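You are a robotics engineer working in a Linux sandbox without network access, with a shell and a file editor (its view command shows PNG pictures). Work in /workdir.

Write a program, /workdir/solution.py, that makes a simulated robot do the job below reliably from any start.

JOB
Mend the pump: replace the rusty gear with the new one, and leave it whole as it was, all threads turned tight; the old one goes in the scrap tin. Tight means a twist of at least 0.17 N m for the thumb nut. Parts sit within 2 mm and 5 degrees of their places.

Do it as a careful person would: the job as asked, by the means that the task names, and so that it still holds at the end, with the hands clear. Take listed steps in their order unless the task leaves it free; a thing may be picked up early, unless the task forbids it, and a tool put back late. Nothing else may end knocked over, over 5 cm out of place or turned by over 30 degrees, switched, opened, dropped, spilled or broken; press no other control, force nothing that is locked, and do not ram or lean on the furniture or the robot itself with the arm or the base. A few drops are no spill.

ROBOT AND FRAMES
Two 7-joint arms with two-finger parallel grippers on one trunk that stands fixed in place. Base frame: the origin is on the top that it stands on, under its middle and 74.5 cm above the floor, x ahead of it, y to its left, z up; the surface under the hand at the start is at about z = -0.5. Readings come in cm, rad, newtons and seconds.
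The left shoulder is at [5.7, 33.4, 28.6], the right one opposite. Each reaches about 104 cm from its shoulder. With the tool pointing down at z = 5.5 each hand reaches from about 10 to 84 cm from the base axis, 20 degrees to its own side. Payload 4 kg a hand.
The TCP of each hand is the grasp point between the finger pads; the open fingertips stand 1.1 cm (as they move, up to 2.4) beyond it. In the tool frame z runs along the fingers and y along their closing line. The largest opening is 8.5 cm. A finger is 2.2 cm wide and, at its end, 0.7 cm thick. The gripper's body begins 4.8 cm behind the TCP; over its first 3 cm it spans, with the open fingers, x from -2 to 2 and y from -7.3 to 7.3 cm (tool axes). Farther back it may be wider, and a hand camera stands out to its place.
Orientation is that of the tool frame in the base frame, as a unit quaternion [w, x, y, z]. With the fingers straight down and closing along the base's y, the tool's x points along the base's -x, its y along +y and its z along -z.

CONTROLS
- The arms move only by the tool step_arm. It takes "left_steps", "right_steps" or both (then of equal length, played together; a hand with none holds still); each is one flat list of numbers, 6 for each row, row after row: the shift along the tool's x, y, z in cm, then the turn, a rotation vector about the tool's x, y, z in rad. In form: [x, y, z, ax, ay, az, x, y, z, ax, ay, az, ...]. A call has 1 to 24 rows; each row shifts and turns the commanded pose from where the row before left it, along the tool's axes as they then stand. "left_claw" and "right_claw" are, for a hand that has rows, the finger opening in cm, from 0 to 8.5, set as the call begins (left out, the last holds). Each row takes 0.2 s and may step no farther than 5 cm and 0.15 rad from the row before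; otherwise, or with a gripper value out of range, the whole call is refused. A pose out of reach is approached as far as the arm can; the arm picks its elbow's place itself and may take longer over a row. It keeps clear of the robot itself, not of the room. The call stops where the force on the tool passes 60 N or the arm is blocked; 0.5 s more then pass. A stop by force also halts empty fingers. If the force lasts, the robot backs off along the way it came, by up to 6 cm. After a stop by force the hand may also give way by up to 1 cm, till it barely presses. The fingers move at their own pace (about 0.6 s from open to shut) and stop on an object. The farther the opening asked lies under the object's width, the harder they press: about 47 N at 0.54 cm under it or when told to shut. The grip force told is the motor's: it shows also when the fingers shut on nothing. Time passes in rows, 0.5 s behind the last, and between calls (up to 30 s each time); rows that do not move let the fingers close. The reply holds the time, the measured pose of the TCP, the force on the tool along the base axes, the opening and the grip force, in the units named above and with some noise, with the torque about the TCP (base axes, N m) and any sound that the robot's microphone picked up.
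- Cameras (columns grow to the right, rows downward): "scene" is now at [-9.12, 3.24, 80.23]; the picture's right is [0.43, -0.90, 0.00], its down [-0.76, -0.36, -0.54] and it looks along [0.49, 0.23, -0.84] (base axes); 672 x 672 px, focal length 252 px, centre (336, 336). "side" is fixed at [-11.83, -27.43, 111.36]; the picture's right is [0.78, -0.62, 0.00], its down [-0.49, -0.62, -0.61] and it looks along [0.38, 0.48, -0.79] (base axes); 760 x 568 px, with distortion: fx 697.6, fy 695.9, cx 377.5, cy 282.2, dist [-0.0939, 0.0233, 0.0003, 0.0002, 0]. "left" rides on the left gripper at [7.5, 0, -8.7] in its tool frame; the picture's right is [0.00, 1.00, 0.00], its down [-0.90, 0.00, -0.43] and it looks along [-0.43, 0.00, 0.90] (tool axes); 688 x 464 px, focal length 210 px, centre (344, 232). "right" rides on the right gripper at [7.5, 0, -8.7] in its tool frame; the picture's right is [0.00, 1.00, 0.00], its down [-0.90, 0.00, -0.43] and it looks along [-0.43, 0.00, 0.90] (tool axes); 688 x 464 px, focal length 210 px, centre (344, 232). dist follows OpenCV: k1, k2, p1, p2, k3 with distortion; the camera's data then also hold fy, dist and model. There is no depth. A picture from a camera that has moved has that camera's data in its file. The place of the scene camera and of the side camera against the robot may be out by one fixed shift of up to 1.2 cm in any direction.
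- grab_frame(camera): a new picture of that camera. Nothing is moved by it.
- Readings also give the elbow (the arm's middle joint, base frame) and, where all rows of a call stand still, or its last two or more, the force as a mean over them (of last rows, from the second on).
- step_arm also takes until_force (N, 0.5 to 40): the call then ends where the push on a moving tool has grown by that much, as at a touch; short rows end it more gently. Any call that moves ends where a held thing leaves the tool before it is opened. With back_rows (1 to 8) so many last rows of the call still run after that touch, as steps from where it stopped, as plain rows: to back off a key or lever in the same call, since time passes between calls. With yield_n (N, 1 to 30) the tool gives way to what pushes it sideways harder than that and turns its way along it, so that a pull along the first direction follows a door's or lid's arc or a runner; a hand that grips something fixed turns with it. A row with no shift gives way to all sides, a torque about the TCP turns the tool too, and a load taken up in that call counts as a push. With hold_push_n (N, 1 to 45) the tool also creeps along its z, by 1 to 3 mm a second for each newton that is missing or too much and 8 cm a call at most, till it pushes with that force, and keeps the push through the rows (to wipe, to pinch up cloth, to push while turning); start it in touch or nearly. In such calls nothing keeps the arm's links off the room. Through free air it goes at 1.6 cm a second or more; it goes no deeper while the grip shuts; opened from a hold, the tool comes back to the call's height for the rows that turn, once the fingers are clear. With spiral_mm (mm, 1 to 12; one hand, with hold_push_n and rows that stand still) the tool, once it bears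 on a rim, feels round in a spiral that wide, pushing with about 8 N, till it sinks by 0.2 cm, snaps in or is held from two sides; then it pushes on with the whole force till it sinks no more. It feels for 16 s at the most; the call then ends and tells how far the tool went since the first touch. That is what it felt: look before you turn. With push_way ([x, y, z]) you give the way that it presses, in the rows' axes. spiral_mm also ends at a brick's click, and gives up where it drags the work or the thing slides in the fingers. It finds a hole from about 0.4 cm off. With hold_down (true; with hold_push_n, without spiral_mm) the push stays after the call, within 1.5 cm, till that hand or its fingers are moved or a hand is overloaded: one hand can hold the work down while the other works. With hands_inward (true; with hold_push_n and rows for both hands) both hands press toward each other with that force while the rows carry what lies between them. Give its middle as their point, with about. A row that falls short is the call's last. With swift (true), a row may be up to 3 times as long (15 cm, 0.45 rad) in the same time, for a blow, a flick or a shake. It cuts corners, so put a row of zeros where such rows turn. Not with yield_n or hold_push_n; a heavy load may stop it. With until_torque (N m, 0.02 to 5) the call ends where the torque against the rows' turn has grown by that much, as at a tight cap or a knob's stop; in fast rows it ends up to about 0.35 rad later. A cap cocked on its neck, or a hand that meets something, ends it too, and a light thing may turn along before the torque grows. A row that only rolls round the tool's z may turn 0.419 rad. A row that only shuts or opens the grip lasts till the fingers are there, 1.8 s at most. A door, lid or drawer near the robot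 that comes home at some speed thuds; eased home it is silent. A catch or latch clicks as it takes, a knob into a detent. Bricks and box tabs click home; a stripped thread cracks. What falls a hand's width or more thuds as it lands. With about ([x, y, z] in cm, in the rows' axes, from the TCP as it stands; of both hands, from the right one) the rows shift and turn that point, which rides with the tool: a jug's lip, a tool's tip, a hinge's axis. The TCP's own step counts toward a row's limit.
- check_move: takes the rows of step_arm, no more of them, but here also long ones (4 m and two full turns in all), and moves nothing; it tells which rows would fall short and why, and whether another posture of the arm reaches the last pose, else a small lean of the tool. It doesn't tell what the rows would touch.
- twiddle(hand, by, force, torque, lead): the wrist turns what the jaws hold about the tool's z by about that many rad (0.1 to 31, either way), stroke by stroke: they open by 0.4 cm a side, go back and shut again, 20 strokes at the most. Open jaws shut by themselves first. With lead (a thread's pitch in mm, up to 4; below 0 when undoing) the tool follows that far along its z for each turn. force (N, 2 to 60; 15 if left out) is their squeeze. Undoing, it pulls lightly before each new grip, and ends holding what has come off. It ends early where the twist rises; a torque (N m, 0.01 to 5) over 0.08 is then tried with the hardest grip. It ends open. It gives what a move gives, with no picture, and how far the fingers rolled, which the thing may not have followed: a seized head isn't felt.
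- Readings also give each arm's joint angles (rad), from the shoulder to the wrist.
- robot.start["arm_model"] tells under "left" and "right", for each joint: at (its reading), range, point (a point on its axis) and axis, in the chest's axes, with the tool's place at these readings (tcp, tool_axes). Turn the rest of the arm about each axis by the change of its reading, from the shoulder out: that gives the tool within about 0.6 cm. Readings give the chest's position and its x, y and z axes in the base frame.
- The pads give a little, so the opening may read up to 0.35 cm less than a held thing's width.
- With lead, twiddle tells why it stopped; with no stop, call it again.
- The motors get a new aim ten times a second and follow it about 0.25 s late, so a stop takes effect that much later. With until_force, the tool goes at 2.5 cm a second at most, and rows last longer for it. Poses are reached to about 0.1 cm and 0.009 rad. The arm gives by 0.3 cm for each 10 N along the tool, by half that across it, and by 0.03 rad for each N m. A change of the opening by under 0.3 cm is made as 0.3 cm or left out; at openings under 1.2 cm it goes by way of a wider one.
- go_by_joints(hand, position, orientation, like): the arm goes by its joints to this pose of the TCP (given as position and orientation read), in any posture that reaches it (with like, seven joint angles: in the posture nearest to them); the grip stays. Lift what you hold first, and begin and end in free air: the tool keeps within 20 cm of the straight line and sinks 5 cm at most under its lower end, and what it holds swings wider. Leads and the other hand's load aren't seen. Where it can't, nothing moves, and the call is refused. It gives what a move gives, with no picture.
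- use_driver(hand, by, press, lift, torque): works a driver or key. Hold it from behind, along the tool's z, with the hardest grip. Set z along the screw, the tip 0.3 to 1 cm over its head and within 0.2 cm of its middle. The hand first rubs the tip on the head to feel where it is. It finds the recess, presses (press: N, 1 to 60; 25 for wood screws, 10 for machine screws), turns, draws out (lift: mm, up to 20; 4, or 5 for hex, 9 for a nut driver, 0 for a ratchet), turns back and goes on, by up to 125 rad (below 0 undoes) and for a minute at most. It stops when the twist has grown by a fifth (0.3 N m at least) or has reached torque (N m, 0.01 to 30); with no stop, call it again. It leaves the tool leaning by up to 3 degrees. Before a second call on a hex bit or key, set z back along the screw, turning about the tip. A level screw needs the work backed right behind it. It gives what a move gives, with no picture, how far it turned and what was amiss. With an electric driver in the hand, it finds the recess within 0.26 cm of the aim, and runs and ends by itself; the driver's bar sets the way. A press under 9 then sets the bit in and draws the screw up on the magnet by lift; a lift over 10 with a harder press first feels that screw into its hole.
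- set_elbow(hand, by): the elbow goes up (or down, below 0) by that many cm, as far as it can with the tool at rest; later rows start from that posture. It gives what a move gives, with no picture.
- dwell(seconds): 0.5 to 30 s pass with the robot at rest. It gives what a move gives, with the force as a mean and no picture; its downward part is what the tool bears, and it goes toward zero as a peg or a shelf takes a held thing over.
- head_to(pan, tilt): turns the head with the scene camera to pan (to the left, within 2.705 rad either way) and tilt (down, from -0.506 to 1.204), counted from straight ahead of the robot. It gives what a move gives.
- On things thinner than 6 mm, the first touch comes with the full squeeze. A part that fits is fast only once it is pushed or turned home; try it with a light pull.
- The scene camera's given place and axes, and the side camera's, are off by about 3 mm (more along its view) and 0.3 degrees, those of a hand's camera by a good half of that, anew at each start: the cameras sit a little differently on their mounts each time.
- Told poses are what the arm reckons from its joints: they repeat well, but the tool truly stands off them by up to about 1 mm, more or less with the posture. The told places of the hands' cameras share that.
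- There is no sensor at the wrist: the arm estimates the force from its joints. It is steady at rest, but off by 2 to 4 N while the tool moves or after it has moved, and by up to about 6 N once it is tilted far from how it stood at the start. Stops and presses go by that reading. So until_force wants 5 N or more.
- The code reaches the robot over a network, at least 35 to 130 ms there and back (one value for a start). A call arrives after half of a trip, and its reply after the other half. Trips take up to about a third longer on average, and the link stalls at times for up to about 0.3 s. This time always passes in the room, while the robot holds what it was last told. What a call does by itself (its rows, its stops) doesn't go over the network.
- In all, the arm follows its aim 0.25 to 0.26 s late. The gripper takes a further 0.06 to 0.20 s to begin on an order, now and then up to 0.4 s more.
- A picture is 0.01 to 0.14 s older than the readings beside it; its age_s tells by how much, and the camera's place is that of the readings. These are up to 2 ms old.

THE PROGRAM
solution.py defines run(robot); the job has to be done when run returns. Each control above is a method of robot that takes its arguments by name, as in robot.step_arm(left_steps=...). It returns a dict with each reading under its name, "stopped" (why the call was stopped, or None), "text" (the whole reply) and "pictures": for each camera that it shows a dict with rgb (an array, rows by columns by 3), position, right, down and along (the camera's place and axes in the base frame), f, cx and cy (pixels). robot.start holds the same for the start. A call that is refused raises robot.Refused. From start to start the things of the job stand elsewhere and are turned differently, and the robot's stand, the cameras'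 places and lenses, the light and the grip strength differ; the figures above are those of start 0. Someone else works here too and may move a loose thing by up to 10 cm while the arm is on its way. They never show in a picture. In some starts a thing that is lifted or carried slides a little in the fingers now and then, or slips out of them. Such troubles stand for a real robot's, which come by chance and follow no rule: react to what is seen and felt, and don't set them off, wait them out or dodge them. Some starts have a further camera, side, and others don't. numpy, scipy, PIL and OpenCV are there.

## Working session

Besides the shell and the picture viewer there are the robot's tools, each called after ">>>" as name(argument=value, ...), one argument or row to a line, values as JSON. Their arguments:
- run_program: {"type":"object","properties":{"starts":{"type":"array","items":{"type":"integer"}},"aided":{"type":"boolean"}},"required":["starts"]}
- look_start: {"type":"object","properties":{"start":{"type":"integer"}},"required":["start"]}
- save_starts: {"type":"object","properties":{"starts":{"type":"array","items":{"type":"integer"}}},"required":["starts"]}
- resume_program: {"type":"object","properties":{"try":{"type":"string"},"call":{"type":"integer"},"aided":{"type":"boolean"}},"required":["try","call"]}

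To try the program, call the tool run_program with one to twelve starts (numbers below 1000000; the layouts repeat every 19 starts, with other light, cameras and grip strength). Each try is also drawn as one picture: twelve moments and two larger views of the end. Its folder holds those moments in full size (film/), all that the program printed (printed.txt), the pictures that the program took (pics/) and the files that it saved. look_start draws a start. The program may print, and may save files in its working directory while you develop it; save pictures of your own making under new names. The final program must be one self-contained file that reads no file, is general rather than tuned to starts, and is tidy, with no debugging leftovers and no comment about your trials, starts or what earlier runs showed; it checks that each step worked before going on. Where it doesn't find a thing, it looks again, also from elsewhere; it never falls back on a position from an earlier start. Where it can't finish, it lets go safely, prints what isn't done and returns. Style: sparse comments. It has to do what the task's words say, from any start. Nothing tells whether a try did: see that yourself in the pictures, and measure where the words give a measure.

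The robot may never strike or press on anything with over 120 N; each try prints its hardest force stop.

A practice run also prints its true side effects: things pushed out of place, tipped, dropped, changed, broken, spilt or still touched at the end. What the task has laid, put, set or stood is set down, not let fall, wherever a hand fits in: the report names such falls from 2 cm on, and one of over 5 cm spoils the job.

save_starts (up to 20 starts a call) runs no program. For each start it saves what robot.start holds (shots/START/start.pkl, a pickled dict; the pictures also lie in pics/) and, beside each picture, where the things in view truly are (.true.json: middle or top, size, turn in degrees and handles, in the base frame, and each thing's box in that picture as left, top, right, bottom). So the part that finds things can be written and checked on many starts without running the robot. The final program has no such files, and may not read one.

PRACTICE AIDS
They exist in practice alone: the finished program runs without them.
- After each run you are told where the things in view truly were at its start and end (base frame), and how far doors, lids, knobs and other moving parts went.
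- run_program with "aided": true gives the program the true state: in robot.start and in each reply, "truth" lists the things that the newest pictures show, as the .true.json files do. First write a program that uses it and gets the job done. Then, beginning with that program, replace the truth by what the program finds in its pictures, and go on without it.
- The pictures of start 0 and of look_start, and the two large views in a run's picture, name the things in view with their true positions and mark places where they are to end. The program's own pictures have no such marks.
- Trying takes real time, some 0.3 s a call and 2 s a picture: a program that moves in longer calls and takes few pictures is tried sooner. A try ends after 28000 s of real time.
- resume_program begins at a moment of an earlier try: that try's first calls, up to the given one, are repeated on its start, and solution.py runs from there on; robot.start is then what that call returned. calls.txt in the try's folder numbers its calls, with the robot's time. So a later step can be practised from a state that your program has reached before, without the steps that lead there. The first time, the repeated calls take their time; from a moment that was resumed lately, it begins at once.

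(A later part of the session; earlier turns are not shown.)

```bash
cd /workdir && cat vision.py
```

```text
# Shapes


def outline(x, y, half_x, half_y, radius, z, gap=0.25):
    """Points and tangents round a rectangle grown by radius: a disc, a slot or a plate."""
    fine = []
    for quarter, (sx, sy) in enumerate([(1, 1), (-1, 1), (-1, -1), (1, -1)]):
        angle = (quarter + np.linspace(0, 1, 16)) * np.pi / 2
        fine += zip(x + sx * half_x + radius * np.cos(angle), y + sy * half_y + radius * np.sin(angle))
    return resample(np.array(fine), z, gap)


def resample(loop, z, gap):
    loop = np.c_[loop, np.full(len(loop), z)]
    loop = np.r_[loop, loop[:1]]
    run = np.r_[0, np.cumsum(norm(np.diff(loop, axis=0), axis=1))]
    count = 12 * int(np.ceil(run[-1] / gap / 12))
    marks = (np.arange(count) + 0.5) * run[-1] / count
    before, after = (np.stack([np.interp(marks + d, run, c) for c in loop.T], 1) for d in (-0.02, 0.02))
    return np.c_[(before + after) / 2, (after - before) / 0.04]


def hidden(points, eye, solids):
    """Which points the solids (x, y, half x, half y, radius, foot, top) hide from the eye."""
    ray = eye - points + 1e-9
    out = np.zeros(len(points), bool)
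    for x, y, hx, hy, radius, foot, top in solids:
        low = ([x - hx - radius, y - hy - radius, foot + 0.03] - points) / ray
        high = ([x + hx + radius, y + hy + radius, top - 0.03] - points) / ray
        enter = np.maximum(np.minimum(low, high).max(1), 0)
        leave = np.minimum(np.maximum(low, high).min(1), 1)
        for share in np.linspace(0, 1, 7):
            q = points + (enter + share * (leave - enter))[:, None] * ray
            beyond = np.maximum(np.abs(q[:, :2] - [x, y]) - [hx, hy], 0)
            out |= (enter < leave) & (np.hypot(*beyond.T) < radius - 0.02)
    return out


def fingertip(opening):
    return 2.4 - 1.3 * (opening / 8.5) ** 2.3


def gripper(opening):
    tip, solids = fingertip(opening), [(0, 0, 0, 1, 3.7, -14, -6.0)]
    for side in (-1, 1):
        solids.append((0, side * (opening / 2 + 0.6), 1.1, 0.6, 0.12, tip - 3.9, tip + 0.15))
        solids.append((0, side * (opening / 2 + 2.2), 1.5, 1.9, 0.2, -7, tip - 2.8))
    return solids


def disc(x, y, radius, z, gap=0.2):
    return outline(x, y, 0, 0, radius, z, gap)


def ridges(foot, top):
    return [np.r_[2.1 * level(k * TOOTH) + z * UP, UP] for k in range(12) for z in np.linspace(foot, top, 4)]


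def teeth(z, gap):
    flank = [(1.39, 0.19), (1.72, 0.2), (1.92, 0.14), (2.08, 0.06)]
    tooth = np.array([(r, -w, 0) for r, w in flank] + [(r, w, 0) for r, w in flank[::-1]])
    return resample(np.vstack([tooth @ rot(UP * k * TOOTH).T for k in range(12)])[:, :2], z, gap)


class Part:
    """A rigid shape: its sharp edges and the solids that it is made of.

    middle is its centre's height on its axis, and period the turn after which it looks the same.
    rests holds the tilt in degrees and the centre's height for each way that it can lie on a top.
    grips holds where on its axis it is taken and how wide it is there: standing, then lying.
    sure is the match at which it counts as seen.
    """

    def __init__(self, rims, solids, middle=0.0, period=0.0, rests=(), grips=(), sure=0.6):
        self.rims, self.solids, self.middle, self.period = np.vstack(rims), solids, middle, period
        self.rests, self.grips, self.sure = rests, grips, sure
        self.half = self.rims[:, :2].max(0)
        self.skin = np.vstack(rims + [outline(*solid[:5], solid[5]) for solid in solids])[:, :3]
        self.spins = np.linspace(0, period, int(period * self.half[0] / 0.4) + 1, endpoint=False)

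    def centre(self, pose):
        return carry(pose, self.middle * UP)

    def lowest(self, pose):
        return carry(pose, self.skin)[:, 2].min()

    def edges(self, eye):
        edges = [self.rims]
        for x, y, half_x, half_y, radius, foot, top in self.solids:
            reach = apart(eye, (x, y))
            if half_x == half_y == 0 and radius < min(1.3, reach):
                for side in (-1, 1):
                    flank = [x, y, 0] + radius * level(bearing(eye - [x, y, 0]) + side * np.arccos(radius / reach))
                    edges += [np.r_[flank + z * UP, UP] for z in np.arange(foot + 0.2, top - 0.15, 0.3)]
        edges = np.vstack(edges)
        rays = edges[:, :3] - eye
        edges = edges[np.abs((rays * edges[:, 3:]).sum(1)) < 0.85 * norm(rays, axis=1)]
        return edges[~hidden(edges[:, :3], eye, self.solids)]

    def resting(self, place):
        """The poses in which the part can lie on a top at this place."""
        for tilt, height in self.rests:
            for way in np.arange(24 if tilt % 180 else 1) * np.pi / 12:
                pose = frame(place + height * UP, rot(np.radians(tilt) * level(way))) @ frame(-self.middle * UP)
                yield from (spun(pose, spin) for spin in self.spins)


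# The parts' sizes in cm. The pump's x axis runs from the drive gear to the gear that is changed.
STUDS = [(4.5, -2.6), (-4.5, 2.6), (-4.5, -2.6), (4.5, 2.6)]
AXLE, TOOTH, PITCH = 1.8, np.pi / 6, 0.125
GEAR_SEAT, COVER_SEAT, NUT_SEAT, THREAD_TOP, BOSS_TOP = 0.5, 3.2, 4.0, 4.8, 5.5
BOARD_HALF = (36, 14)
POCKETS = np.vstack([disc(x, 0, 2.18, 3.15) for x in (-AXLE, AXLE)])

BODY = Part(
    [outline(0, 0, 4.8, 2.8, 0.8, 3.15, 0.35), POCKETS[apart(abs(POCKETS), (AXLE, 0)) > 2.15]],
    [(0, 0, 4.8, 2.8, 0.8, 0, 3.15), (0, 0, 0.3, 5.6, 0.3, 1.0, 2.3)] + [(x, y, 0, 0, 0.38, 3.2, 5.5) for x, y in STUDS],
)
COVER = Part(
    [outline(0, 0, 4.8, 2.8, 0.8, 0.78, 0.35), outline(0, 0, AXLE, 0, 1.2, 2.28, 0.5)]
    + [disc(x, 0, 0.67, 2.3) for x in (-AXLE, AXLE)] + [disc(x, y, 0.47, 0.8, 0.3) for x, y in STUDS],
    [(0, 0, 4.8, 2.8, 0.8, 0, 0.8), (0, 0, AXLE, 0, 1.2, 0.8, 2.3)],
    middle=0.8, period=np.pi, rests=[(0, 0.8)], grips=[(1.65, 2.4)], sure=0.62,
)
NUT = Part(
    [disc(0, 0, 1.17, 2.37), disc(0, 0, 0.46, 2.4, 0.13), disc(0, 0, 1.19, 1.2, 0.35)]
    + [disc(0, 0, 0.7, 0), disc(0, 0, 0.46, 0)],
    [(0, 0, 0, 0, 1.19, 1.2, 2.37), (0, 0, 0, 0, 0.7, 0, 1.2)],
    middle=1.2, rests=[(0, 1.2), (35, 1.3), (67, 1.1), (90, 1.2), (180, 1.2)], grips=[(1.8, 2.4)], sure=0.62,
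)
GEAR = Part(
    [teeth(2.68, 0.2), disc(0, 0, 0.57, 4.67), teeth(0.97, 0.3), disc(0, 0, 0.46, 0), ridges(1.25, 2.45)],
    [(0, 0, 0, 0, 1.95, 1.0, 2.66), (0, 0, 0, 0, 0.6, 2.66, 4.67), (0, 0, 0, 0, 0.6, 0, 1.0)],
    middle=1.85, period=TOOTH, rests=[(0, 1.85), (31, 1.85), (90, 2.03), (128, 2.15), (180, 2.85)],
    grips=[(3.6, 1.2), (1.6, 4.1)], sure=0.45,
)
SUNK_GEAR = Part([teeth(2.68, 0.2), disc(0, 0, 0.57, 4.67)], GEAR.solids[1:2], middle=1.85, period=TOOTH, sure=0.35)
DRIVE_GEAR = Part([teeth(2.68, 0.2)], [(0, 0, 0, 0, 0.6, 2.68, 6.2)], middle=1.85, period=TOOTH, sure=0.25)
TIN = Part([outline(0, 0, 4.8, 3.8, 1.2, 3.0, 0.4)], [], middle=1.5, period=np.pi, rests=[(0, 1.5)], sure=0.65)
TIN_FLOOR = 0.4


# Seeing

# Hues as they differ from the board's wood.
BRASS, STEEL, RUST, RED = (0.06, -0.39), (-0.1, 0.26), (0.28, -0.02), (0.77, 0.17)

# How far a fit may move a part along and about the axes, and the camera on its mount.
FREE = np.array([1, 1, 1, 0.2, 0.2, 0.2])
LEVEL = FREE * [1, 1, 1, 0, 0, 1]
FLAT = FREE * [1, 1, 0, 0, 0, 1]
ON_AXLE = np.array([0.03, 0.03, 1, 0, 0, 0.2])
IN_FINGERS = np.array([0.1, 0.02, 0.02, 0, 0.05, 0.05])
MOUNT = np.array([0.2, 0.2, 0.3, 0.003, 0.003, 0.003])


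def sample(image, pixels):
    flat = np.float32(pixels).reshape(-1, 2)
    padded = np.resize(flat, (len(flat) // 1024 + 1, 1024, 2))
    values = cv2.remap(image, padded, None, cv2.INTER_LINEAR)
    return values.reshape((-1,) + image.shape[2:])[:len(flat)].reshape(pixels.shape[:-1] + image.shape[2:])


def blur(image, sigma):
    return cv2.GaussianBlur(np.float32(image), (0, 0), sigma)


def likeness(hue, tint):
    """From 0 to 1, how much a hue, counted from the wood's, looks like the tint."""
    along = hue @ tint / norm(tint)
    return np.clip(along / norm(tint), 0, 1) * np.clip(along / (norm(hue, axis=-1) + 1e-6), 0, 1) ** 6


class View:
    """A picture with its camera. mount is the camera's error on its mount: shift, then turn."""

    def __init__(self, picture, mount=np.zeros(6), hand=None, opening=None):
        axes = np.array([picture[name] for name in ("right", "down", "along")]).T
        self.told, self.mount, self.hand, self.opening = frame(picture["position"], axes), mount, hand, opening
        self.focal, self.centre = picture["f"], np.array([picture["cx"], picture["cy"]]) - 0.5
        self.size = np.array(picture["rgb"].shape[1::-1])
        self.rgb = blur(picture["rgb"], 0.7)
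        self.tone = np.sqrt(self.rgb + 8)
        self.hue = 2 * np.log(self.tone[..., [0, 2]] / self.tone[..., [1]])
        gy, gx = np.gradient(self.tone, axis=(0, 1))
        xx, yy, xy = (blur((a * b).sum(2), 0.7) for a, b in ((gx, gx), (gy, gy), (gx, gy)))
        self.grain = np.dstack([xx - yy, 2 * xy]) / (xx + yy + 0.06)[..., None]
        edgy = blur(norm(self.grain, axis=2), 3)
        self.busy = np.dstack([edgy, edgy - norm(blur(self.grain, 3), axis=2)])

    @property
    def camera(self):
        return self.told @ frame(self.mount[:3], rot(self.mount[3:]))

    def from_hand(self):
        """The same picture with the tool frame in place of the base frame."""
        view = copy.copy(self)
        view.told, view.hand = inv(self.hand) @ self.told, np.eye(4)
        return view

    def project(self, points):
        q = carry(inv(self.camera), points)
        return self.centre + self.focal * q[..., :2] / np.maximum(q[..., 2:], 0.5)

    def sees(self, points):
        """Which points lie in the picture and not behind the gripper."""
        pixels = self.project(points)
        inside = ((pixels > 6) & (pixels < self.size - 7)).all(-1)
        if self.hand is None:
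            return inside
        back = inv(self.hand)
        return inside & ~hidden(carry(back, points), carry(back, self.camera[:3, 3]), gripper(self.opening))

    def edges(self, part, pose, others=()):
        """The part's visible edges: points, their pixels and their normals in the picture."""
        eye = self.camera[:3, 3]
        edges = part.edges(carry(inv(pose), eye))
        points, ahead = carry(pose, edges[:, :3]), carry(pose, edges[:, :3] + 0.01 * edges[:, 3:])
        keep = self.sees(points)
        for other, place in others:
            back = inv(place)
            keep &= ~hidden(carry(back, points), carry(back, eye), other.solids)
        pixels = self.project(points)
        keep = np.flatnonzero(keep)[np.unique(pixels[keep] // 2 @ [1, 1024], return_index=True)[1]]
        along = self.project(ahead[keep]) - pixels[keep]
        along /= norm(along, axis=1, keepdims=True) + 1e-12
        return points[keep], pixels[keep], np.c_[-along[:, 1], along[:, 0]]

    def agreement(self, pixels, normals, even=True):
        """1 where the picture has an edge that runs as expected, down to -1 where one runs across.

        With even, lines that all run one way, as in wood grain, add up to nothing.
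        """
        wanted = np.c_[normals[:, 0] ** 2 - normals[:, 1] ** 2, 2 * normals[:, 0] * normals[:, 1]]
        wanted -= even * wanted.sum(0) / max(len(wanted), 1)
        return (sample(self.grain, pixels) * np.float32(wanted)).sum(-1)

    def edge_offsets(self, pixels, normals, span):
        """How far along each normal the nearest clear edge lies, and how much to trust it."""
        steps = np.arange(-span - 1, span + 1.01, 0.5)
        profile = sample(self.tone, pixels[:, None] + steps[:, None] * normals[:, None])
        slope = norm(profile[:, 2:] - profile[:, :-2], axis=2)
        left, middle, right, steps = slope[:, :-2], slope[:, 1:-1], slope[:, 2:], steps[2:-2]
        crests = middle * (middle >= left) * (middle > right)
        best = np.arange(len(pixels)), (crests * np.exp(-0.7 * (steps / span) ** 2)).argmax(1)
        bend = np.maximum(2 * middle[best] - left[best] - right[best], 1e-6)
        offsets = steps[best[1]] + np.clip(0.25 * (right[best] - left[best]) / bend, -0.25, 0.25)
        aligned = np.clip(self.agreement(pixels + offsets[:, None] * normals, normals, even=False), 0, 1)
        return offsets, aligned * np.minimum(crests[best] / 0.8, 1)


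def match(views, part, pose, others=()):
    """How well the pictures show the part at this pose: about 0 for nothing, 1 at best."""
    votes = np.concatenate([view.agreement(*view.edges(part, pose, others)[1:]) for view in views])
    return votes.sum() / max(len(votes), len(part.rims) * len(views) / 5)


def refine(views, part, pose, freedom=LEVEL, others=(), spans=(4, 3, 2, 1.5, 1.5), mount=None):
    """Pull the part's edges onto the pictures' edges; with mount, calibrate the camera as well.

    freedom is how far the pose may go along and about the base axes.
    """
    loose = np.r_[freedom, MOUNT * (mount is not None)] + 1e-7
    moved = np.r_[np.zeros(6), np.zeros(6) if mount is None else mount]
    for span in spans:
        slopes, offsets, trust, pivot = [], [], [], part.centre(pose)
        for view in views:
            points, pixels, normals = view.edges(part, pose, others)
            offset, weight = view.edge_offsets(pixels, normals, span)
            pull = np.stack([((view.project(points + 0.01 * e) - pixels) * normals).sum(1) for e in np.eye(3)], 1) / 0.01
            axes, eye = view.camera[:3, :3], view.camera[:3, 3]
            slopes.append(np.c_[pull, np.cross(points - pivot, pull), -pull @ axes, -np.cross(points - eye, pull) @ axes])
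            offsets.append(offset)
            trust.append(weight)
        slopes, offsets, trust = np.vstack(slopes) * loose, np.concatenate(offsets), np.concatenate(trust)
        change = np.zeros(12)
        for _ in range(5):
            weighted = slopes.T * trust / (1 + ((offsets - slopes @ change) / (0.3 * span)) ** 2)
            change = np.linalg.solve(weighted @ slopes + np.eye(12), weighted @ offsets - moved / loose)
        change *= loose
        moved += change
        pose = frame(pivot + change[:3], rot(change[3:6])) @ frame(-pivot) @ pose
        if mount is not None:
            mount += change[6:]
    return pose


def scan(views, part, pose, shifts, others=()):
    """The best match among shifted copies of the pose, with that copy."""
    votes, count = np.zeros(len(shifts)), 0
    for view in views:
        points, pixels, normals = view.edges(part, pose, others)
        if len(points):
            drift = view.project(points.mean(0) + shifts) - view.project(points.mean(0))
            votes += view.agreement(np.float32(pixels) + np.float32(drift)[:, None], normals).sum(1)
            count += len(points)
    return votes.max() / max(count, len(part.rims) * len(views) / 5), frame(shifts[votes.argmax()]) @ pose


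def best_fit(views, part, poses, shifts, freedom, others=()):
    """Scan from each of the poses, refine the most promising, and return match and pose of the best."""
    rough = sorted((scan(views, part, pose, shifts.reshape(-1, 3), others) for pose in poses), key=lambda fit: -fit[0])
    fine = [refine(views, part, pose, freedom, others) for _, pose in rough[:5]]
    return max(((match(views, part, pose, others), pose) for pose in fine), key=lambda fit: fit[0])


def surface(views, points):
    """Hue, busyness (of all edges, of bent ones) and visibility at the points, view by view."""
    pixels = [view.project(points) for view in views]
    hue = np.array([sample(view.hue, at) for view, at in zip(views, pixels)])
    busy = np.array([sample(view.busy, at) for view, at in zip(views, pixels)])
    return hue, busy, np.array([view.sees(points) for view in views])


def peaks(score, ground, spacing, count):
    score = score.copy()
    for _ in range(count):
        best = np.unravel_index(score.argmax(), score.shape)
        yield best
        score[apart(ground, ground[best]) < spacing] = 0


def pump_guesses(view):
    """Poses at which the head camera shows a dark, grey thing in the middle of a pale wooden board."""
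    ground = grid(60, 80, 0.5) + [40, 0, 1.5]
    red, green, blue = cv2.split(sample(view.rgb, view.project(ground)))
    warm = red - blue
    pale = np.minimum(green, 3 * warm + 20)

    def contrast(image, plus, minus):
        return np.maximum(cv2.filter2D(image, -1, np.float32(plus / plus.sum() - minus / minus.sum())), 0)

    angles, scores = np.radians(np.arange(0, 180, 3)), []
    for angle in angles:
        offset = np.abs(grid(42, 42, 0.5) @ rot(UP * angle))[..., :2]
        off_pump, off_board = (offset - COVER.half).max(2), (offset - BOARD_HALF).max(2)
        around = (off_pump > 3) & (off_pump < 9)
        edge = contrast(pale, abs(off_board + 1.5) < 1.5, abs(off_board - 1) < 1)
        scores.append(edge * contrast(warm, around, off_pump < 0) * contrast(red, around, off_pump < 1))
    in_front = (ground[..., 0] > 10) & (norm(ground, axis=2) < 75)
    turn = angles[np.argmax(scores, 0)]
    return [spun(frame(ground[at]), turn[at]) for at in peaks(np.max(scores, 0) * in_front, ground, 8, 2)]
```

```bash
cd /workdir && sed -n 1,380p job.py
```

```text
# The job

DEPTH = 1.8  # how far beyond the TCP a part is held
PLAY = 1.2  # how much wider than a part the fingers open
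CLEAR, CLOSE, SURVEY = 7.6, 10.0, 19.0  # heights over the board: to pass the pump, and to look
SWEEP = 2.1  # the wrist's swing to either side in a stroke
LEAD = SWEEP / np.pi * PITCH  # a nut's travel in a stroke
SLANTS = np.radians([-35, 60])  # within these the hand stays clear of the board


@dataclass(eq=False)
class Thing:
    name: str
    part: Part
    tint: tuple
    seat: np.ndarray = None  # its pose in the pump
    fitted: bool = True
    place: np.ndarray = None  # where it was last known to lie loose


@dataclass(eq=False)
class Load:
    thing: Thing
    width: float
    hold: np.ndarray  # its pose in the tool frame
    look: np.ndarray  # that pose as the hand's camera saw it
    slid: bool = False

    @property
    def skew(self):
        """The tool's slant at which the load is upright."""
        return np.arctan2(self.hold[0, 2], -self.hold[2, 2])

    def lowest(self, hand):
        return self.thing.part.lowest(hand @ self.hold)


def hull(opening):
    """Points on the hand in the tool frame: fingers, body, camera and, last, the wrist."""
    profile = [(0.8, 0), (0.9, 0.9), (1.1, 1.8), (1.6, 2.7), (2.3, 3.6), (3.8, 5.2)]
    points = [(x, side * (opening / 2 + y), fingertip(opening) - z) for x in (-1.1, 0, 1.1) for side in (-1, 1) for y, z in profile]
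    points += [(x, y, z) for y in (-3, 0, 3) for x, z in [(-3.5, -6), (-4, -12), (9.5, -7.5), (-5, -20), (5, -20)]]
    return np.array(points + [6 * level(angle) - 34 * UP for angle in range(6)] + [-WRIST * UP])


class Bench:
    """The working arm at the board: finds, takes and lays down loose things."""

    def __init__(self, robot):
        self.robot = robot
        self.arm, self.idle = Arm(robot, "left"), Arm(robot, "right")
        self.mount = np.zeros(6)
        self.board = self.pump = self.wood = self.load = self.kept_free = None
        self.views, self.bad_spots, self.bad_hands = [], [], []
        self.nuts = [Thing("thumb nut", NUT, BRASS, frame([x, y, NUT_SEAT])) for x, y in STUDS]
        self.cover = Thing("cover", COVER, STEEL, frame(COVER_SEAT * UP))
        self.drive = Thing("drive gear", DRIVE_GEAR, STEEL, frame([-AXLE, 0, GEAR_SEAT]))
        self.old = Thing("rusty gear", GEAR, RUST, frame([AXLE, 0, GEAR_SEAT]))
        self.new = Thing("new gear", GEAR, STEEL, fitted=False)
        self.tin = Thing("scrap tin", TIN, RED, fitted=False)
        self.things = self.nuts + [self.cover, self.drive, self.old, self.new, self.tin]

    def over(self, p, height):
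        return np.r_[p[:2], self.board[2, 3] + height]

    def assembly(self, without=None):
        """The parts that are in the pump or in the hand, with their poses."""
        parts = [(BODY, self.pump)] + [(thing.part, self.pump @ thing.seat) for thing in self.things if thing.fitted]
        if self.load:
            parts.append((self.load.thing.part, self.arm.pose @ self.load.hold))
        return [(part, pose) for part, pose in parts if part is not without]

    def beyond(self, points):
        """How far the points lie past the board's long edge that is away from the robot."""
        back = inv(self.board)
        return -np.sign(back[1, 3]) * carry(back, points)[..., 1] - BOARD_HALF[1]

    def skyline(self, points):
        """How high things may stand over the board at the points; the leaflet leans away beyond it."""
        ground = points * [1, 1, 0] + self.board[2, 3] * UP
        hue, busy, seen = surface(self.views, ground)
        bare = (seen & (norm(hue - self.wood, axis=2) / 0.22 + busy[..., 0] / 0.65 < 1)).any(0)
        height = np.where(bare, 0, 2.5)
        for part, pose in self.assembly()[:-1 if self.load else None]:
            local = carry(inv(pose), ground)[:, :2]
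            for x, y, half_x, half_y, radius, _, top in part.solids:
                near = norm(np.maximum(abs(local - [x, y]) - [half_x, half_y], 0), axis=1) < radius + 0.4
                height[near] = np.maximum(height[near], pose[2, 3] + top - self.board[2, 3])
        return np.maximum(height, 2 * (self.beyond(ground) - 1.5))

    def strain(self, p):
        """By how many cm places lie outside the region where the upright hand turns freely."""
        reach = apart(p, self.arm.shoulder)
        sideways = abs(carry(inv(self.board), p)[..., 1])
        limits = [30 - reach, reach - 66, 23 - apart(p, self.idle.shoulder), 20 - apart(p, 0 * UP), sideways - 11]
        return np.maximum(limits, 0).sum(0)

    def free_spot(self, part, near, room=0.8):
        """A spot of bare board for the part; the greater room is, the farther it keeps from other things."""
        layout = grid(BOARD_HALF[0] - 2, BOARD_HALF[1] - 2, 0.25)
        ground = carry(self.board, layout)
        taken = blur(self.skyline(ground.reshape(-1, 3)).reshape(ground.shape[:2]) > 0, 1.5) > 0.5
        zones = [(self.pump[:3, 3], COVER.half + 1.5)] + [(spot, 1) for spot in self.bad_spots]
        zones += [(thing.place, thing.part.half) for thing in self.things if thing.place is not None]
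        if self.cover.fitted and part is not COVER:
            zones.append((self.kept_free, COVER.half))
        for middle, half in zones:
            taken |= (abs((ground - middle) @ self.board[:3, :2]) < half).all(2)
        barred = cv2.dilate(np.uint8(taken), np.ones(2 * np.int32(4 * part.half) + 1))
        gap = cv2.distanceTransform(1 - barred, cv2.DIST_L2, 5) / 4
        overhang = np.maximum(abs(layout[..., :2]) + part.half + 0.8 - BOARD_HALF, 0).sum(2)
        cost = 250 * np.exp(-gap / room) + 60 * overhang + apart(ground, near) + 5 * self.strain(ground)
        return ground[np.unravel_index(cost.argmin(), cost.shape)]

    def choose(self, hands, costs, opening):
        """The cheapest of the hand's poses that the arm reaches, with clearance counted in."""
        hands = np.array(hands)
        points = np.array([carry(hand, hull(opening)) for hand in hands])
        tops = self.board[2, 3] + self.skyline(points.reshape(-1, 3)).reshape(points.shape[:2])
        reach = norm(points[:, -1] - self.arm.shoulder, axis=1)
        wrists = np.array([self.arm.wrist(hand) for hand in hands])
        limits = [reach - 69, 28 - reach, 12 - apart(points, 0 * UP).min(1), 14 - apart(points, self.idle.shoulder).min(1)]
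        costs = costs + 4 * np.maximum(tops - points[..., 2], 0).sum(1) + 3 * np.maximum(limits, 0).sum(0)
        costs += 0.2 * abs(wrists - self.arm.wrist(self.arm.aim)) + 20 * np.maximum(abs(wrists) - 2.2, 0)

        def like(hand):
            return np.exp(-((hands - hand)[:, :3, :3] ** 2).sum((1, 2)) / 0.2)

        for hand in self.bad_hands:
            costs += 30 * like(hand) * (apart(hands[:, :3, 3], hand[:3, 3]) < 3)
        for _ in range(30):
            hand = hands[costs.argmin()]
            if self.arm.reaches(self.route(hand)):
                return hand
            costs += 20 * like(hand)
        raise Mishap("no pose for the hand is in reach")

    def check_load(self):
        """Notice a load that has gone; over its seat it may have fallen back onto it."""
        if self.load and self.arm.width < 0.5 * self.load.width:
            thing, self.load = self.load.thing, None
            thing.place = self.arm.p
            self.arm.rest(24)
            if thing.seat is not None and thing is not self.cover:
                thing.fitted = apart(thing.place, (self.pump @ thing.seat)[:3, 3]) < 2
            raise Mishap(f"the {thing.name} slipped out")

    def go(self, hand, pace, **options):
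        rows = self.arm.rows([hand], pace)
        for stage in np.array_split(rows, 1 if "until_force" in options else len(rows) // 10 + 1):
            self.arm.raise_elbow()
            stop = self.arm.step(stage, **options)
            if stop:
                self.arm.rest(3)
            self.check_load()
            if stop:
                raise Mishap(stop)

    def route(self, hand):
        """Up, across and down to the pose, with the fingers and their load clear of the pump."""
        ends, height = [self.arm.aim, hand], hand[2, 3]
        for end in ends:
            hang = end[2, 3] - self.load.lowest(end) if self.load else 0
            height = max(height, self.board[2, 3] + CLEAR + max(hang, 2.3) + 3 * norm(end[:2, 2]))
        return [raised(end, max(height - end[2, 3], 0)) for end in ends] + [hand]

    def travel(self, hand, claw=None):
        up, across, down = self.route(hand)
        if up[2, 3] > self.arm.aim[2, 3] + 0.2:
            self.go(up, pace=2)
        self.go(across, claw=claw, pace=2.5 if self.load else 4)
        if down[2, 3] < across[2, 3]:
            self.go(down, pace=0.5, until_force=10)

    def snap(self):
        self.arm.rest(1)
        picture = self.robot.grab_frame(camera=self.arm.hand)["pictures"][self.arm.hand]
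        return View(picture, self.mount, self.arm.pose, self.arm.width)

    def circle(self, spot, height=CLOSE, turns=(2.1, 0, -2.1)):
        """Look at a spot from several sides, or from as near as the hand can come."""
        way = np.linspace(spot, self.board[:3, 3], 60)
        centre = way[self.strain(way).argmin()]
        turns, shortfall = np.array(turns), apart(centre, spot)
        if shortfall > 4:
            turns = np.clip(wrap(bearing(spot - centre) - self.arm.outward(centre) + 0.65 * turns), -2.6, 2.6)
        views = []
        for turn in sorted(turns, reverse=bool(self.arm.wrist(self.arm.aim) > turns.mean())):
            heading = self.arm.outward(centre) + turn
            p = self.over(centre - 3 * level(heading), min(height + 0.3 * shortfall, SURVEY + 3))
            try:
                self.travel(self.route(frame(p, tool(heading)))[1], None if self.load else 8.5)
            except Mishap as mishap:
                if str(mishap) != SHORT:
                    raise
            views.append(self.snap())
        self.views = views
        return views

    def known(self, thing, points):
        """Which points lie on the other things whose places are known."""
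        mask = np.zeros(np.shape(points)[:-1], bool)
        for other in self.things:
            if other is thing:
                continue
            if other.fitted and other.part is thing.part:
                mask |= apart(points, (self.pump @ other.seat)[:3, 3]) < other.part.half[1]
            elif other.place is not None and other.part is thing.part:
                mask |= apart(points, other.place) < 1.6 * other.part.half[1]
        return mask

    def candidates(self, thing, views, tried):
        """Spots where the views show something like the thing, the likeliest first."""
        ground = carry(self.board, grid(BOARD_HALF[0] + 16, BOARD_HALF[1] + 16, 0.25) + thing.part.middle * UP)
        hue, busy, seen = surface(views, ground.reshape(-1, 3))
        like, busy = (
            blur(((value * seen).sum(0) / (seen.sum(0) + 0.3)).reshape(ground.shape[:2]), 2.2 * thing.part.half[1])
            for value in (likeness(hue - self.wood, thing.tint), busy[..., 1])
        )
        score = like ** 2 if thing.part in (COVER, TIN) else (like + 0.2) * busy ** 2
        score[(abs(carry(inv(self.board), ground)[..., :2]) > BOARD_HALF).any(2)] *= 0.4
        score[self.beyond(ground) > 2] *= 0.1
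        score[(abs(carry(inv(self.pump), ground)[..., :2]) < COVER.half + 3).all(2)] *= 0.12
        for other in (self.cover, self.tin):
            if other is not thing and other.place is not None:
                score[apart(ground, other.place) < 7] *= 0.2
        if thing.place is not None:
            score /= 1 + (apart(ground, thing.place) / 14) ** 2
        for spot in tried:
            score[apart(ground, spot) < thing.part.half[1] + 0.5] = 0
        score[self.known(thing, ground)] = 0
        return [ground[at] for at in peaks(score, ground, 2 * thing.part.half[1], 3)]

    def tinted(self, thing, views, centre):
        """Whether what lies at the centre has the thing's colour rather than another's."""
        hue, _, seen = surface(views, centre + grid(1, 1, 0.2).reshape(-1, 3) * 0.6 * thing.part.half[1])
        share = {tint: (likeness(hue - self.wood, tint) * seen).sum() for tint in (BRASS, STEEL, RUST, thing.tint)}
        return share[thing.tint] > 0.4 * max(share.values())

    def recognise(self, thing, views, spot, heights):
        """The thing's match and pose near the spot, if it lies at about one of these heights."""
        part, others = thing.part, self.assembly()
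        reach = 1.2 + 0.3 * part.half[0]
        shifts = grid(reach, reach, 0.2)[:, :, None] + np.outer([-0.25, 0, 0.25], UP)
        poses = [pose for height in heights for pose in part.resting(self.over(spot, height))]
        freedom = FLAT if part is TIN else FREE
        score, pose = best_fit(views, part, poses, shifts, freedom, others)
        centre, tip = part.centre(pose), swing(pose[:3, 2] * np.sign(pose[2, 2]))
        if norm(tip) * part.half[0] < 0.28:
            pose = refine(views, part, frame(centre, rot(-tip)) @ frame(-centre) @ pose, freedom * (LEVEL > 0), others)
        return score * (self.tinted(thing, views, centre) and not self.known(thing, centre)), pose

    def inspect(self, thing, spot):
        """Look at the spot for the thing: on the board, else on the pump or on whatever is there."""
        views = self.circle(spot)
        fit = self.recognise(thing, views, spot, [0])
        if fit[0] > 1.1 * thing.part.sure or thing is self.tin:
            return fit
        on_pump = (abs(carry(inv(self.pump), spot)[:2]) < COVER.half + thing.part.half).all()
        heights = np.arange(1, 8) * 0.75 if on_pump else [-1.5, -0.75, 0.75]
        return max(fit, self.recognise(thing, views, spot, heights), key=lambda fit: fit[0])

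    def sightings(self, thing):
        """Ever wider searches for the thing, each giving a match and a pose."""
        tried, stations = [], [carry(self.board, [along, 0, 0]) for along in (0, 20, -20)]
        if thing.place is not None:
            yield self.inspect(thing, thing.place)
            stations = [None, thing.place] + stations
        for station in stations:
            views = self.views if station is None else self.circle(station, SURVEY)
            for spot in self.candidates(thing, views, tried):
                yield self.inspect(thing, spot)
                tried.append(spot)

    def find(self, thing):
        best = 0, None
        for count, sighting in enumerate(self.sightings(thing)):
            best = max(best, sighting, key=lambda fit: fit[0])
            if best[0] > thing.part.sure * (1 - 0.03 * count):
                thing.place = thing.part.centre(best[1])
                return best[1]
        raise Trouble(f"the {thing.name} is nowhere to be seen")

    def plan_grip(self, part, pose):
        """A pose for the hand, along the part's axis or else skewed about the closing line, and the width."""
        height, width = part.grips[0 if pose[2, 2] > 0.5 else -1]
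        lowest = part.lowest(pose)
        spins = [0, np.pi] if part is COVER else bearing(pose[2]) + np.arange(24) * np.pi / 12
        hands, costs = [], []
        for spin in spins:
            for skew in np.radians(np.arange(-145, 146, 5)):
                R = pose[:3, :3] @ slanted(spin, skew)
                slant = np.arctan2(R[2, 0], -R[2, 2])
                if abs(slant - np.clip(slant, *SLANTS)) > 0.05 or abs(R[2, 1]) > 0.45:
                    continue
                hand = frame(carry(pose, (height + 0.7 * abs(np.sin(skew))) * UP) - DEPTH * R[:, 2], R)
                lift = max(0, lowest + 0.2 - carry(hand, hull(width))[:, 2].min())
                hands.append(raised(hand, lift))
                left_over = abs(skew - np.clip(skew, *SLANTS))
                costs.append(60 * left_over + 6 * (skew != 0) + 2 * abs(skew) + 8 * abs(R[2, 1]) + 5 * lift - slant)
        if not hands:
            raise Mishap("there is no way to grip it")
        return self.choose(hands, costs, width + PLAY), width

    def pick(self, thing, pose):
        part, others = thing.part, self.assembly(thing.part)
        hand, width = self.plan_grip(part, pose)
        self.bad_hands.append(hand)
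        above = hand @ frame(-4.5 * UP)
        self.travel(above, width + PLAY)
        self.arm.settle(above)
        views = [self.snap()]
        seen = refine(views, part, pose, 0.1 * FLAT, others, spans=(3, 2, 1.5))
        if match(views, part, seen, others) < 0.35 * part.sure:
            raise Mishap(f"the {thing.name} is no longer where it was")
        self.go(frame(part.centre(seen) - part.centre(pose)) @ hand, pace=0.5, until_force=8)
        self.squeeze(thing, width)
        self.bad_hands.clear()
        self.take_up(thing, width, inv(hand) @ pose)

    def squeeze(self, thing, width):
        self.arm.claw(0)
        if self.arm.width > width + 0.2:
            self.arm.rest(3)
        if abs(self.arm.width - width) > 0.45:
            self.arm.claw(width + PLAY)
            raise Mishap(f"the fingers missed the {thing.name}")

    def take_up(self, thing, width, hold):
        """Note how the gripped thing lies in the fingers, and lift it clear."""
        look = refine([self.snap().from_hand()], thing.part, hold, IN_FINGERS)
        start = self.arm.aim
        if self.arm.move(raised(start, 3.8), pace=0.5, until_force=15) and self.arm.width > width / 2:
            self.arm.move(start, pace=0.3, until_force=25)
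            self.arm.claw(width + PLAY)
            raise Mishap(f"the {thing.name} does not lift")
        self.load, thing.fitted, thing.place = Load(thing, width, hold, look), False, None
        self.check_load()
        self.arm.aim = self.arm.pose

    def check_hold(self):
        """Follow a load that has slid in the fingers; returns the picture."""
        view, load = self.snap(), self.load
        self.check_load()
        part, views = load.thing.part, [view.from_hand()]
        swings = [frame(DEPTH * UP, rot([0, angle, 0])) @ frame(-DEPTH * UP) for angle in np.arange(-3, 4) * 0.12]
        score, look = best_fit(views, part, [turn @ load.look for turn in swings], grid(0.8, 0, 0.1), IN_FINGERS)
        if score > match(views, part, load.look) + 0.13:
            load.hold, load.look, load.slid = look @ inv(load.look) @ load.hold, look, True
        return view

    def lower(self, hand, margin=0.8):
        """Go down till the load meets something; returns how far above the pose that is."""
        quick = self.arm.rows([raised(hand, margin)], 0.45)
        slow = [np.r_[-0.15 * hand[2, :3], 0, 0, 0]] * int((margin + 1.0) / 0.15)
        stop = self.arm.step(quick + slow, until_force=6)
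        self.check_load()
        if stop == SHORT:
            raise Mishap(stop)
        return self.arm.p[2] - hand[2, 3]

    def release(self):
        load, self.load = self.load, None
        load.thing.place = load.thing.part.centre(self.arm.pose @ load.hold)
        self.arm.claw(load.width + PLAY)
        self.arm.rest(1)
        self.arm.move(self.arm.aim @ frame(-3 * UP), pace=1)
        self.arm.aim = self.arm.pose

    def plan_rest(self, spot, care):
        """A pose for the hand at which the load rests on the spot; care is how much it matters that it be upright."""
        load, headings = self.load, np.arange(24) * np.pi / 12
        if load.thing is self.cover:
            headings = [heading_and_lean(self.board @ inv(load.hold))[0]]
        hands, costs = [], []
        for slant in [np.clip(load.skew, *SLANTS), *np.linspace(*SLANTS, 13)]:
            for heading in headings:
                hand = frame(0, slanted(heading, slant))
```

```bash
cd /workdir && sed -n 380,710p job.py
```

```text
                hand = frame(0, slanted(heading, slant))
                foot = [*load.thing.part.centre(hand @ load.hold)[:2], load.lowest(hand)]
                hands.append(frame(spot - foot) @ hand)
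                costs.append(care * abs(slant - load.skew))
        return self.choose(hands, costs, load.width + PLAY)

    def put_aside(self, thing):
        """Stand the load on a free spot of the board, as nearly upright as the grip allows."""
        self.check_hold()
        spot = self.free_spot(thing.part, self.arm.p, 0.8 + 2 * min(abs(self.load.skew), 1))
        self.bad_spots.append(spot)
        hand = self.plan_rest(spot, 60)
        self.travel(raised(hand, 1.5))
        if self.lower(hand) > 0.8:
            raise Mishap("something is in the way")
        self.bad_spots.clear()
        self.release()


class Job(Bench):
    def park(self):
        """Draw the idle hand in and swing it away, but no farther from the board's line than need be."""
        arm = self.idle
        arm.move(raised(arm.aim, max(35 - arm.p[2], 0)))
        swings = arm.outward(arm.p) + np.sign(arm.shoulder[1]) * np.arange(0, 1.8, 0.1)
        places = np.array([arm.shoulder + 29 * level(angle) + 8 * UP for angle in np.clip(swings, -1.3, 1.3)])
        sideways = abs(carry(inv(self.board), places)[:, 1])
        arm.move(arm.upright(places[0]))
        for place in places[sideways <= max(24, sideways[0])][::-4][::-1]:
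            arm.move(arm.upright(place))

    def spot_pump(self, guess):
        """Look down on the guessed pose; true if the cover is there."""
        self.board = guess
        self.arm, self.idle = sorted((self.arm, self.idle), key=lambda arm: abs(apart(arm.shoulder, guess[:3, 3]) - 47))
        self.park()
        above = self.arm.upright(self.over(guess[:3, 3], SURVEY + 2))
        self.arm.move(raised(above, max(self.arm.p[2] - above[2, 3], 0)))
        self.arm.move(above)
        poses = [spun(raised(guess, z), angle) for z in np.arange(1.2, 4.3, 0.75) for angle in np.arange(-3, 4) * 0.05]
        score, cover = best_fit([self.snap()], COVER, poses, grid(4, 4, 0.25), LEVEL)
        self.board = self.pump = cover @ inv(self.cover.seat)
        return score > 0.38

    def find_pump(self):
        self.arm.retract()
        self.idle.retract()
        pan, tilt = self.robot.start["head pan, tilt"]
        for way in (pan, 0.0, 0.7, -0.7):
            self.robot.head_to(pan=way, tilt=tilt)
            view = View(self.robot.grab_frame(camera="scene")["pictures"]["scene"])
            if any(self.spot_pump(guess) for guess in pump_guesses(view)):
                return self.measure_pump()
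        raise Trouble("the pump is nowhere to be seen")

    def measure_pump(self):
        """Calibrate the hand's camera on the cover, tell the rusty end, and take the height by touch."""
        views = self.circle(self.pump[:3, 3], CLOSE + 0.3, (2.36, 0.8, -0.8, -2.36))
        covers = [best_fit([view], COVER, [self.pump @ self.cover.seat], grid(1.6, 1.6, 0.1), LEVEL)[1] for view in views]
        cover = frame(np.mean(covers, 0)[:3, 3], covers[0][:3, :3])
        self.mount[:3] = np.mean([(cover - one)[:3, 3] @ view.told[:3, :3] for one, view in zip(covers, views)], 0)
        cover = refine(views, COVER, cover, LEVEL, self.assembly(COVER), mount=self.mount)
        self.pump = cover @ inv(self.cover.seat)
        hue, _, seen = surface(views, carry(self.pump, outline(0, 0, 9, 9, 1, 0)[:, :3]))
        self.wood = np.median(hue[seen], 0)
        shafts = [surface(views, carry(cover, disc(x, 0, 0.3, 2.0)[:, :3]))[0] for x in (-AXLE, AXLE)]
        if ((shafts[0] - shafts[1]) @ np.subtract(RUST, STEEL)).mean() > 0:
            self.pump = spun(self.pump, np.pi)
        self.board = self.pump
        boss = carry(self.pump, [1.2, 0, BOSS_TOP + fingertip(0)])
        hand = self.arm.upright(boss, wrap(bearing(self.pump[:3, 0]) - self.arm.outward(boss), np.pi))
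        for _ in range(3):
            self.travel(raised(hand, 2), claw=0)
            error = self.lower(hand, 1.0)
            self.arm.move(raised(hand, 2.2))
            if abs(error) < 0.8:
                self.mount[:3] += error * views[0].told[2, :3]
                self.board = self.pump = raised(self.pump, error)
                self.kept_free = self.free_spot(COVER, boss)
                return
        raise Trouble("the cover is not where it is seen")

    def track(self, views, reach=0.6):
        """Follow the pump, which has some play on the board; true if the views show it."""
        part, seat = (COVER, self.cover.seat) if self.cover.fitted else (BODY, np.eye(4))
        score, pose = best_fit(views, part, [self.pump @ seat], grid(reach, reach, 0.2), FLAT, self.assembly(part))
        if score > 0.5:
            self.pump = pose @ inv(seat)
        return score > 0.5

    def view_pump(self):
        for reach in (0.6, 11):
            views = self.circle(self.pump[:3, 3])
            if self.track(views, reach):
                return views
        raise Mishap("the pump is not to be seen")

    def rise(self, thing, views):
        """How far above its seat the views show the thing, or None if it is not on its axle."""
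        part = SUNK_GEAR if thing.part is GEAR else thing.part
        poses = [spun(self.pump @ thing.seat, spin) for spin in part.spins]
        shifts = np.outer(np.arange(0, 1.3, 0.15), UP)
        score, pose = best_fit(views, part, poses, shifts, ON_AXLE, self.assembly(thing.part))
        offset = (inv(self.pump @ thing.seat) @ pose)[:3, 3]
        return offset[2] if score > 0.8 * part.sure and norm(offset[:2]) < 0.25 else None

    def at_nut(self, nut, height):
        """The TCP's place for the nut at this height on its stud, with the fingertips above the cover's boss."""
        return carry(self.pump @ nut.seat, (max(height, 0.36) + NUT.grips[0][0] + DEPTH) * UP)

    def stroke(self, nut, height, way, **options):
        """Wind the open hand back, grip the nut at this height, and turn it: down for way 1, up for -1."""
        arm, p = self.arm, self.at_nut(nut, height)
        arm.claw(3.3)
        arm.aim = arm.pose
        arm.move(arm.upright(p))
        arm.twist(arm.wrist(arm.aim) - way * SWEEP)
        arm.raise_elbow()
        arm.settle(arm.upright(p))
        self.squeeze(nut, NUT.grips[0][1])
        return self.turn(way, **options)

    def turn(self, way, **options):
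        """Turn the gripped nut as far as the wrist goes; returns its travel on the thread."""
        start = self.arm.wrist(self.arm.aim)
        angle = start + way * SWEEP
        self.arm.twist(angle, angle / (2 * np.pi) * PITCH, **options)
        return abs(start - self.arm.wrist(self.arm.aim)) / (2 * np.pi) * PITCH

    def threaded(self):
        """Whether the gripped nut withstands a light pull."""
        self.arm.rest(1)
        start, height = self.arm.aim, self.arm.p[2]
        self.arm.step(self.arm.rows([raised(start, 0.35)]) + [STILL] * 2)
        held = self.arm.p[2] - height < 0.2
        self.arm.move(start)
        return held

    def unscrew(self, nut, height):
        top, (grip, width) = THREAD_TOP - NUT_SEAT, NUT.grips[0]
        hand = self.arm.upright(self.at_nut(nut, height), -SWEEP)
        self.travel(raised(hand, 2.5), claw=3.3)
        self.arm.settle(raised(hand, 2.5))
        self.go(hand, pace=0.5, until_force=8)
        for _ in range(18):
            height += self.stroke(nut, min(height, top - LEAD / 2), -1)
            if height > top and not self.threaded():
                return self.take_up(nut, width, frame((grip + DEPTH) * UP, tool(0)))
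        self.arm.claw(3.3)
        raise Mishap("the nut does not come off")

    def take(self, thing):
        if thing.fitted:
            views = self.view_pump()
            height = 0 if thing is self.cover else self.rise(thing, views)
            if height is None:
                thing.fitted, thing.place = False, (self.pump @ thing.seat)[:3, 3]
            elif thing.part is NUT:
                return self.unscrew(thing, height)
            else:
                if thing.part is GEAR:
                    thing.seat = self.meshing(views)
                return self.pick(thing, raised(self.pump @ thing.seat, height))
        pose = self.find(thing)
        if thing is self.cover and pose[:3, 0] @ self.pump[:3, 0] < 0:
            pose = spun(pose, np.pi)
        return self.pick(thing, pose)

    def meshing(self, views):
        """The seat of a gear whose teeth fall between the drive gear's."""
        poses = [spun(self.pump @ self.drive.seat, spin) for spin in np.arange(6) * TOOTH / 6]
        score, pose = best_fit(views, DRIVE_GEAR, poses, np.zeros(3), ON_AXLE * (FLAT > 0))
        if score > DRIVE_GEAR.sure:
            self.drive.seat = spun(frame(self.drive.seat[:3, 3]), bearing((inv(self.pump) @ pose)[:3, 0]))
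        return spun(frame([AXLE, 0, GEAR_SEAT]), TOOTH / 2 - bearing(self.drive.seat[:3, 0]))

    def scrap(self, gear):
        tin = self.find(self.tin)
        hand = self.plan_rest(carry(tin, TIN_FLOOR * UP), 8)
        self.travel(raised(hand, 4.5))
        views, others = [self.snap()], self.assembly()
        if match(views, TIN, refine(views, TIN, tin, 0.3 * FLAT, others), others) < 0.4:
            raise Mishap("the tin is no longer where it was")
        if self.lower(hand, 1.2) > 1.4:
            raise Mishap("the gear does not reach the tin's floor")
        self.release()

    def hand_for(self, seat, wrist):
        """The hand's pose that puts the load on the seat, with the wrist as near that angle as may be."""
        target, part = self.pump @ seat, self.load.thing.part
        turn = wrap(wrist - self.arm.wrist(target @ inv(self.load.hold)))
        if part.period:
            turn -= wrap(turn, 2 * np.pi if part is COVER else part.period)
        return spun(target, turn) @ inv(self.load.hold)

    def insert(self, thing, seat, wrist, depth):
        """Slide the load down onto the seat; if it won't go, lay it down to be taken afresh."""
        for _ in range(2 if abs(self.load.skew) < 0.06 else 0):
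            above = raised(self.hand_for(seat, wrist), depth + 1)
            self.travel(above)
            self.arm.settle(above)
            view = self.check_hold()
            if self.load.slid:
                break
            if thing is not self.cover:
                self.track([view], 0.2)
            hand = self.hand_for(seat, wrist)
            self.arm.settle(raised(hand, depth + 0.6))
            gap = self.lower(hand, depth + 0.4)
            if gap > 0.4:
                gap = self.coax(hand)
            if gap < 0.4:
                return
            self.go(raised(self.arm.aim, 1.5), pace=0.5)
        self.put_aside(thing)
        raise Mishap(f"the {thing.name} needs a fresh grip")

    def coax(self, hand):
        """Feel for the way in under a light push; returns how far above the pose the hand stays."""
        if self.load.thing.part is GEAR:
            self.arm.step([[0, 0, 0, 0, 0, 0.04 * way] for way in [1] * 3 + [-1] * 6 + [1] * 3], hold_push_n=4)
        if self.arm.p[2] - hand[2, 3] > 0.4:
            self.arm.step([STILL] * 2, hold_push_n=8, spiral_mm=3)
        self.check_load()
        self.arm.aim = self.arm.pose
        return self.arm.p[2] - hand[2, 3]

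    def along_pump(self):
        return wrap(bearing(self.pump[:3, 0]) - self.arm.outward(self.pump[:3, 3]), np.pi)

    def fit_gear(self, gear):
        self.insert(gear, gear.seat, self.along_pump(), 2.8)
        self.release()
        gear.fitted, gear.place = True, None
        height = self.rise(gear, self.view_pump())
        if height is None or height > 0.25:
            raise Mishap("the gear is not on its seat")

    def fit_cover(self, cover):
        self.insert(cover, cover.seat, 0, 3.5)
        self.release()
        views = self.circle(self.pump[:3, 3])
        pose = refine(views, COVER, self.pump @ cover.seat, FREE, self.assembly())
        corners = carry(inv(self.pump @ cover.seat) @ pose, [(x, y, 0) for x, y in STUDS])
        if match(views, COVER, pose, self.assembly()) < 0.55 or corners[:, 2].max() > 0.3:
            raise Mishap("the cover is not on its seat")
        cover.fitted, cover.place = True, None
        self.track(views)

    def fit_nut(self, nut):
        height = THREAD_TOP - NUT_SEAT
        self.insert(nut, raised(nut.seat, height), SWEEP, 1.0)
        self.load, nut.fitted = None, True
        for _ in range(5):
            height -= self.stroke(nut, height, 1)
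            if height < THREAD_TOP - NUT_SEAT - 1.5 * LEAD and self.threaded():
                return self.tighten(nut, height)
        self.arm.claw(3.3)
        raise Mishap("the nut does not take the thread")

    def tighten(self, nut, height):
        """Run the nut down and on till the fingers, at their hardest, slip on it: that is tight enough."""
        for _ in range(3):
            for _ in range(18):
                height -= self.stroke(nut, height, 1)
                if height < -PITCH:
                    break
            self.stroke(nut, 0, 1, pace=0.15, until_torque=0.2)
            resists = "torque" in (self.arm.reply["stopped"] or "")
            self.arm.claw(3.3)
            self.arm.aim = self.arm.pose
            height = self.rise(nut, self.view_pump())
            if height is None:
                break
            if resists and height < 0.15:
                return
        raise Mishap("the nut does not come tight")

    def bring(self, thing, finish):
        """Take the thing and hand it to finish, over again after a mishap."""
        for _ in range(8):
            try:
                if not self.load:
                    self.take(thing)
                elif finish == self.put_aside:
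                    self.circle(self.arm.p, SURVEY)
                return finish(thing)
            except Mishap as mishap:
                print(f"Once more with the {thing.name}: {mishap}.")
                if str(mishap) == SHORT:
                    self.arm.retract()
        raise Trouble(f"too many mishaps with the {thing.name}")

    def change_gear(self):
        self.old.seat, self.new.seat = None, self.meshing(self.view_pump())
        self.bring(self.new, self.fit_gear)

    def withdraw(self):
        """Lay down what is still held, and take the hand away."""
        if self.load:
            try:
                self.put_aside(self.load.thing)
            except Trouble:
                self.arm.move(raised(self.arm.aim, -20), pace=0.4, until_force=6)
        self.arm.claw(min(self.arm.width + PLAY, 8.5))
        self.arm.move(raised(self.arm.aim, max(25 - self.arm.p[2], 0)))


def run(robot):
    job = Job(robot)
    steps = [("find the pump", job.find_pump, ()), ("find the scrap tin", job.find, (job.tin,))]
    steps += [(f"take off nut {n}", job.bring, (nut, job.put_aside)) for n, nut in enumerate(job.nuts, 1)]
    steps += [
        ("take off the cover", job.bring, (job.cover, job.put_aside)),
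        ("put the rusty gear in the tin", job.bring, (job.old, job.scrap)),
        ("fit the new gear", job.change_gear, ()),
        ("refit the cover", job.bring, (job.cover, job.fit_cover)),
    ]
    steps += [(f"refit and tighten nut {n}", job.bring, (nut, job.fit_nut)) for n, nut in enumerate(job.nuts, 1)]
    for index, (_, action, arguments) in enumerate(steps):
        try:
            action(*arguments)
        except (Trouble, robot.Refused) as trouble:
            print(f"Stopped: {trouble}. Not done: {', '.join(step[0] for step in steps[index:])}.")
            break
    else:
        print("The pump is mended.")
    job.withdraw()
```

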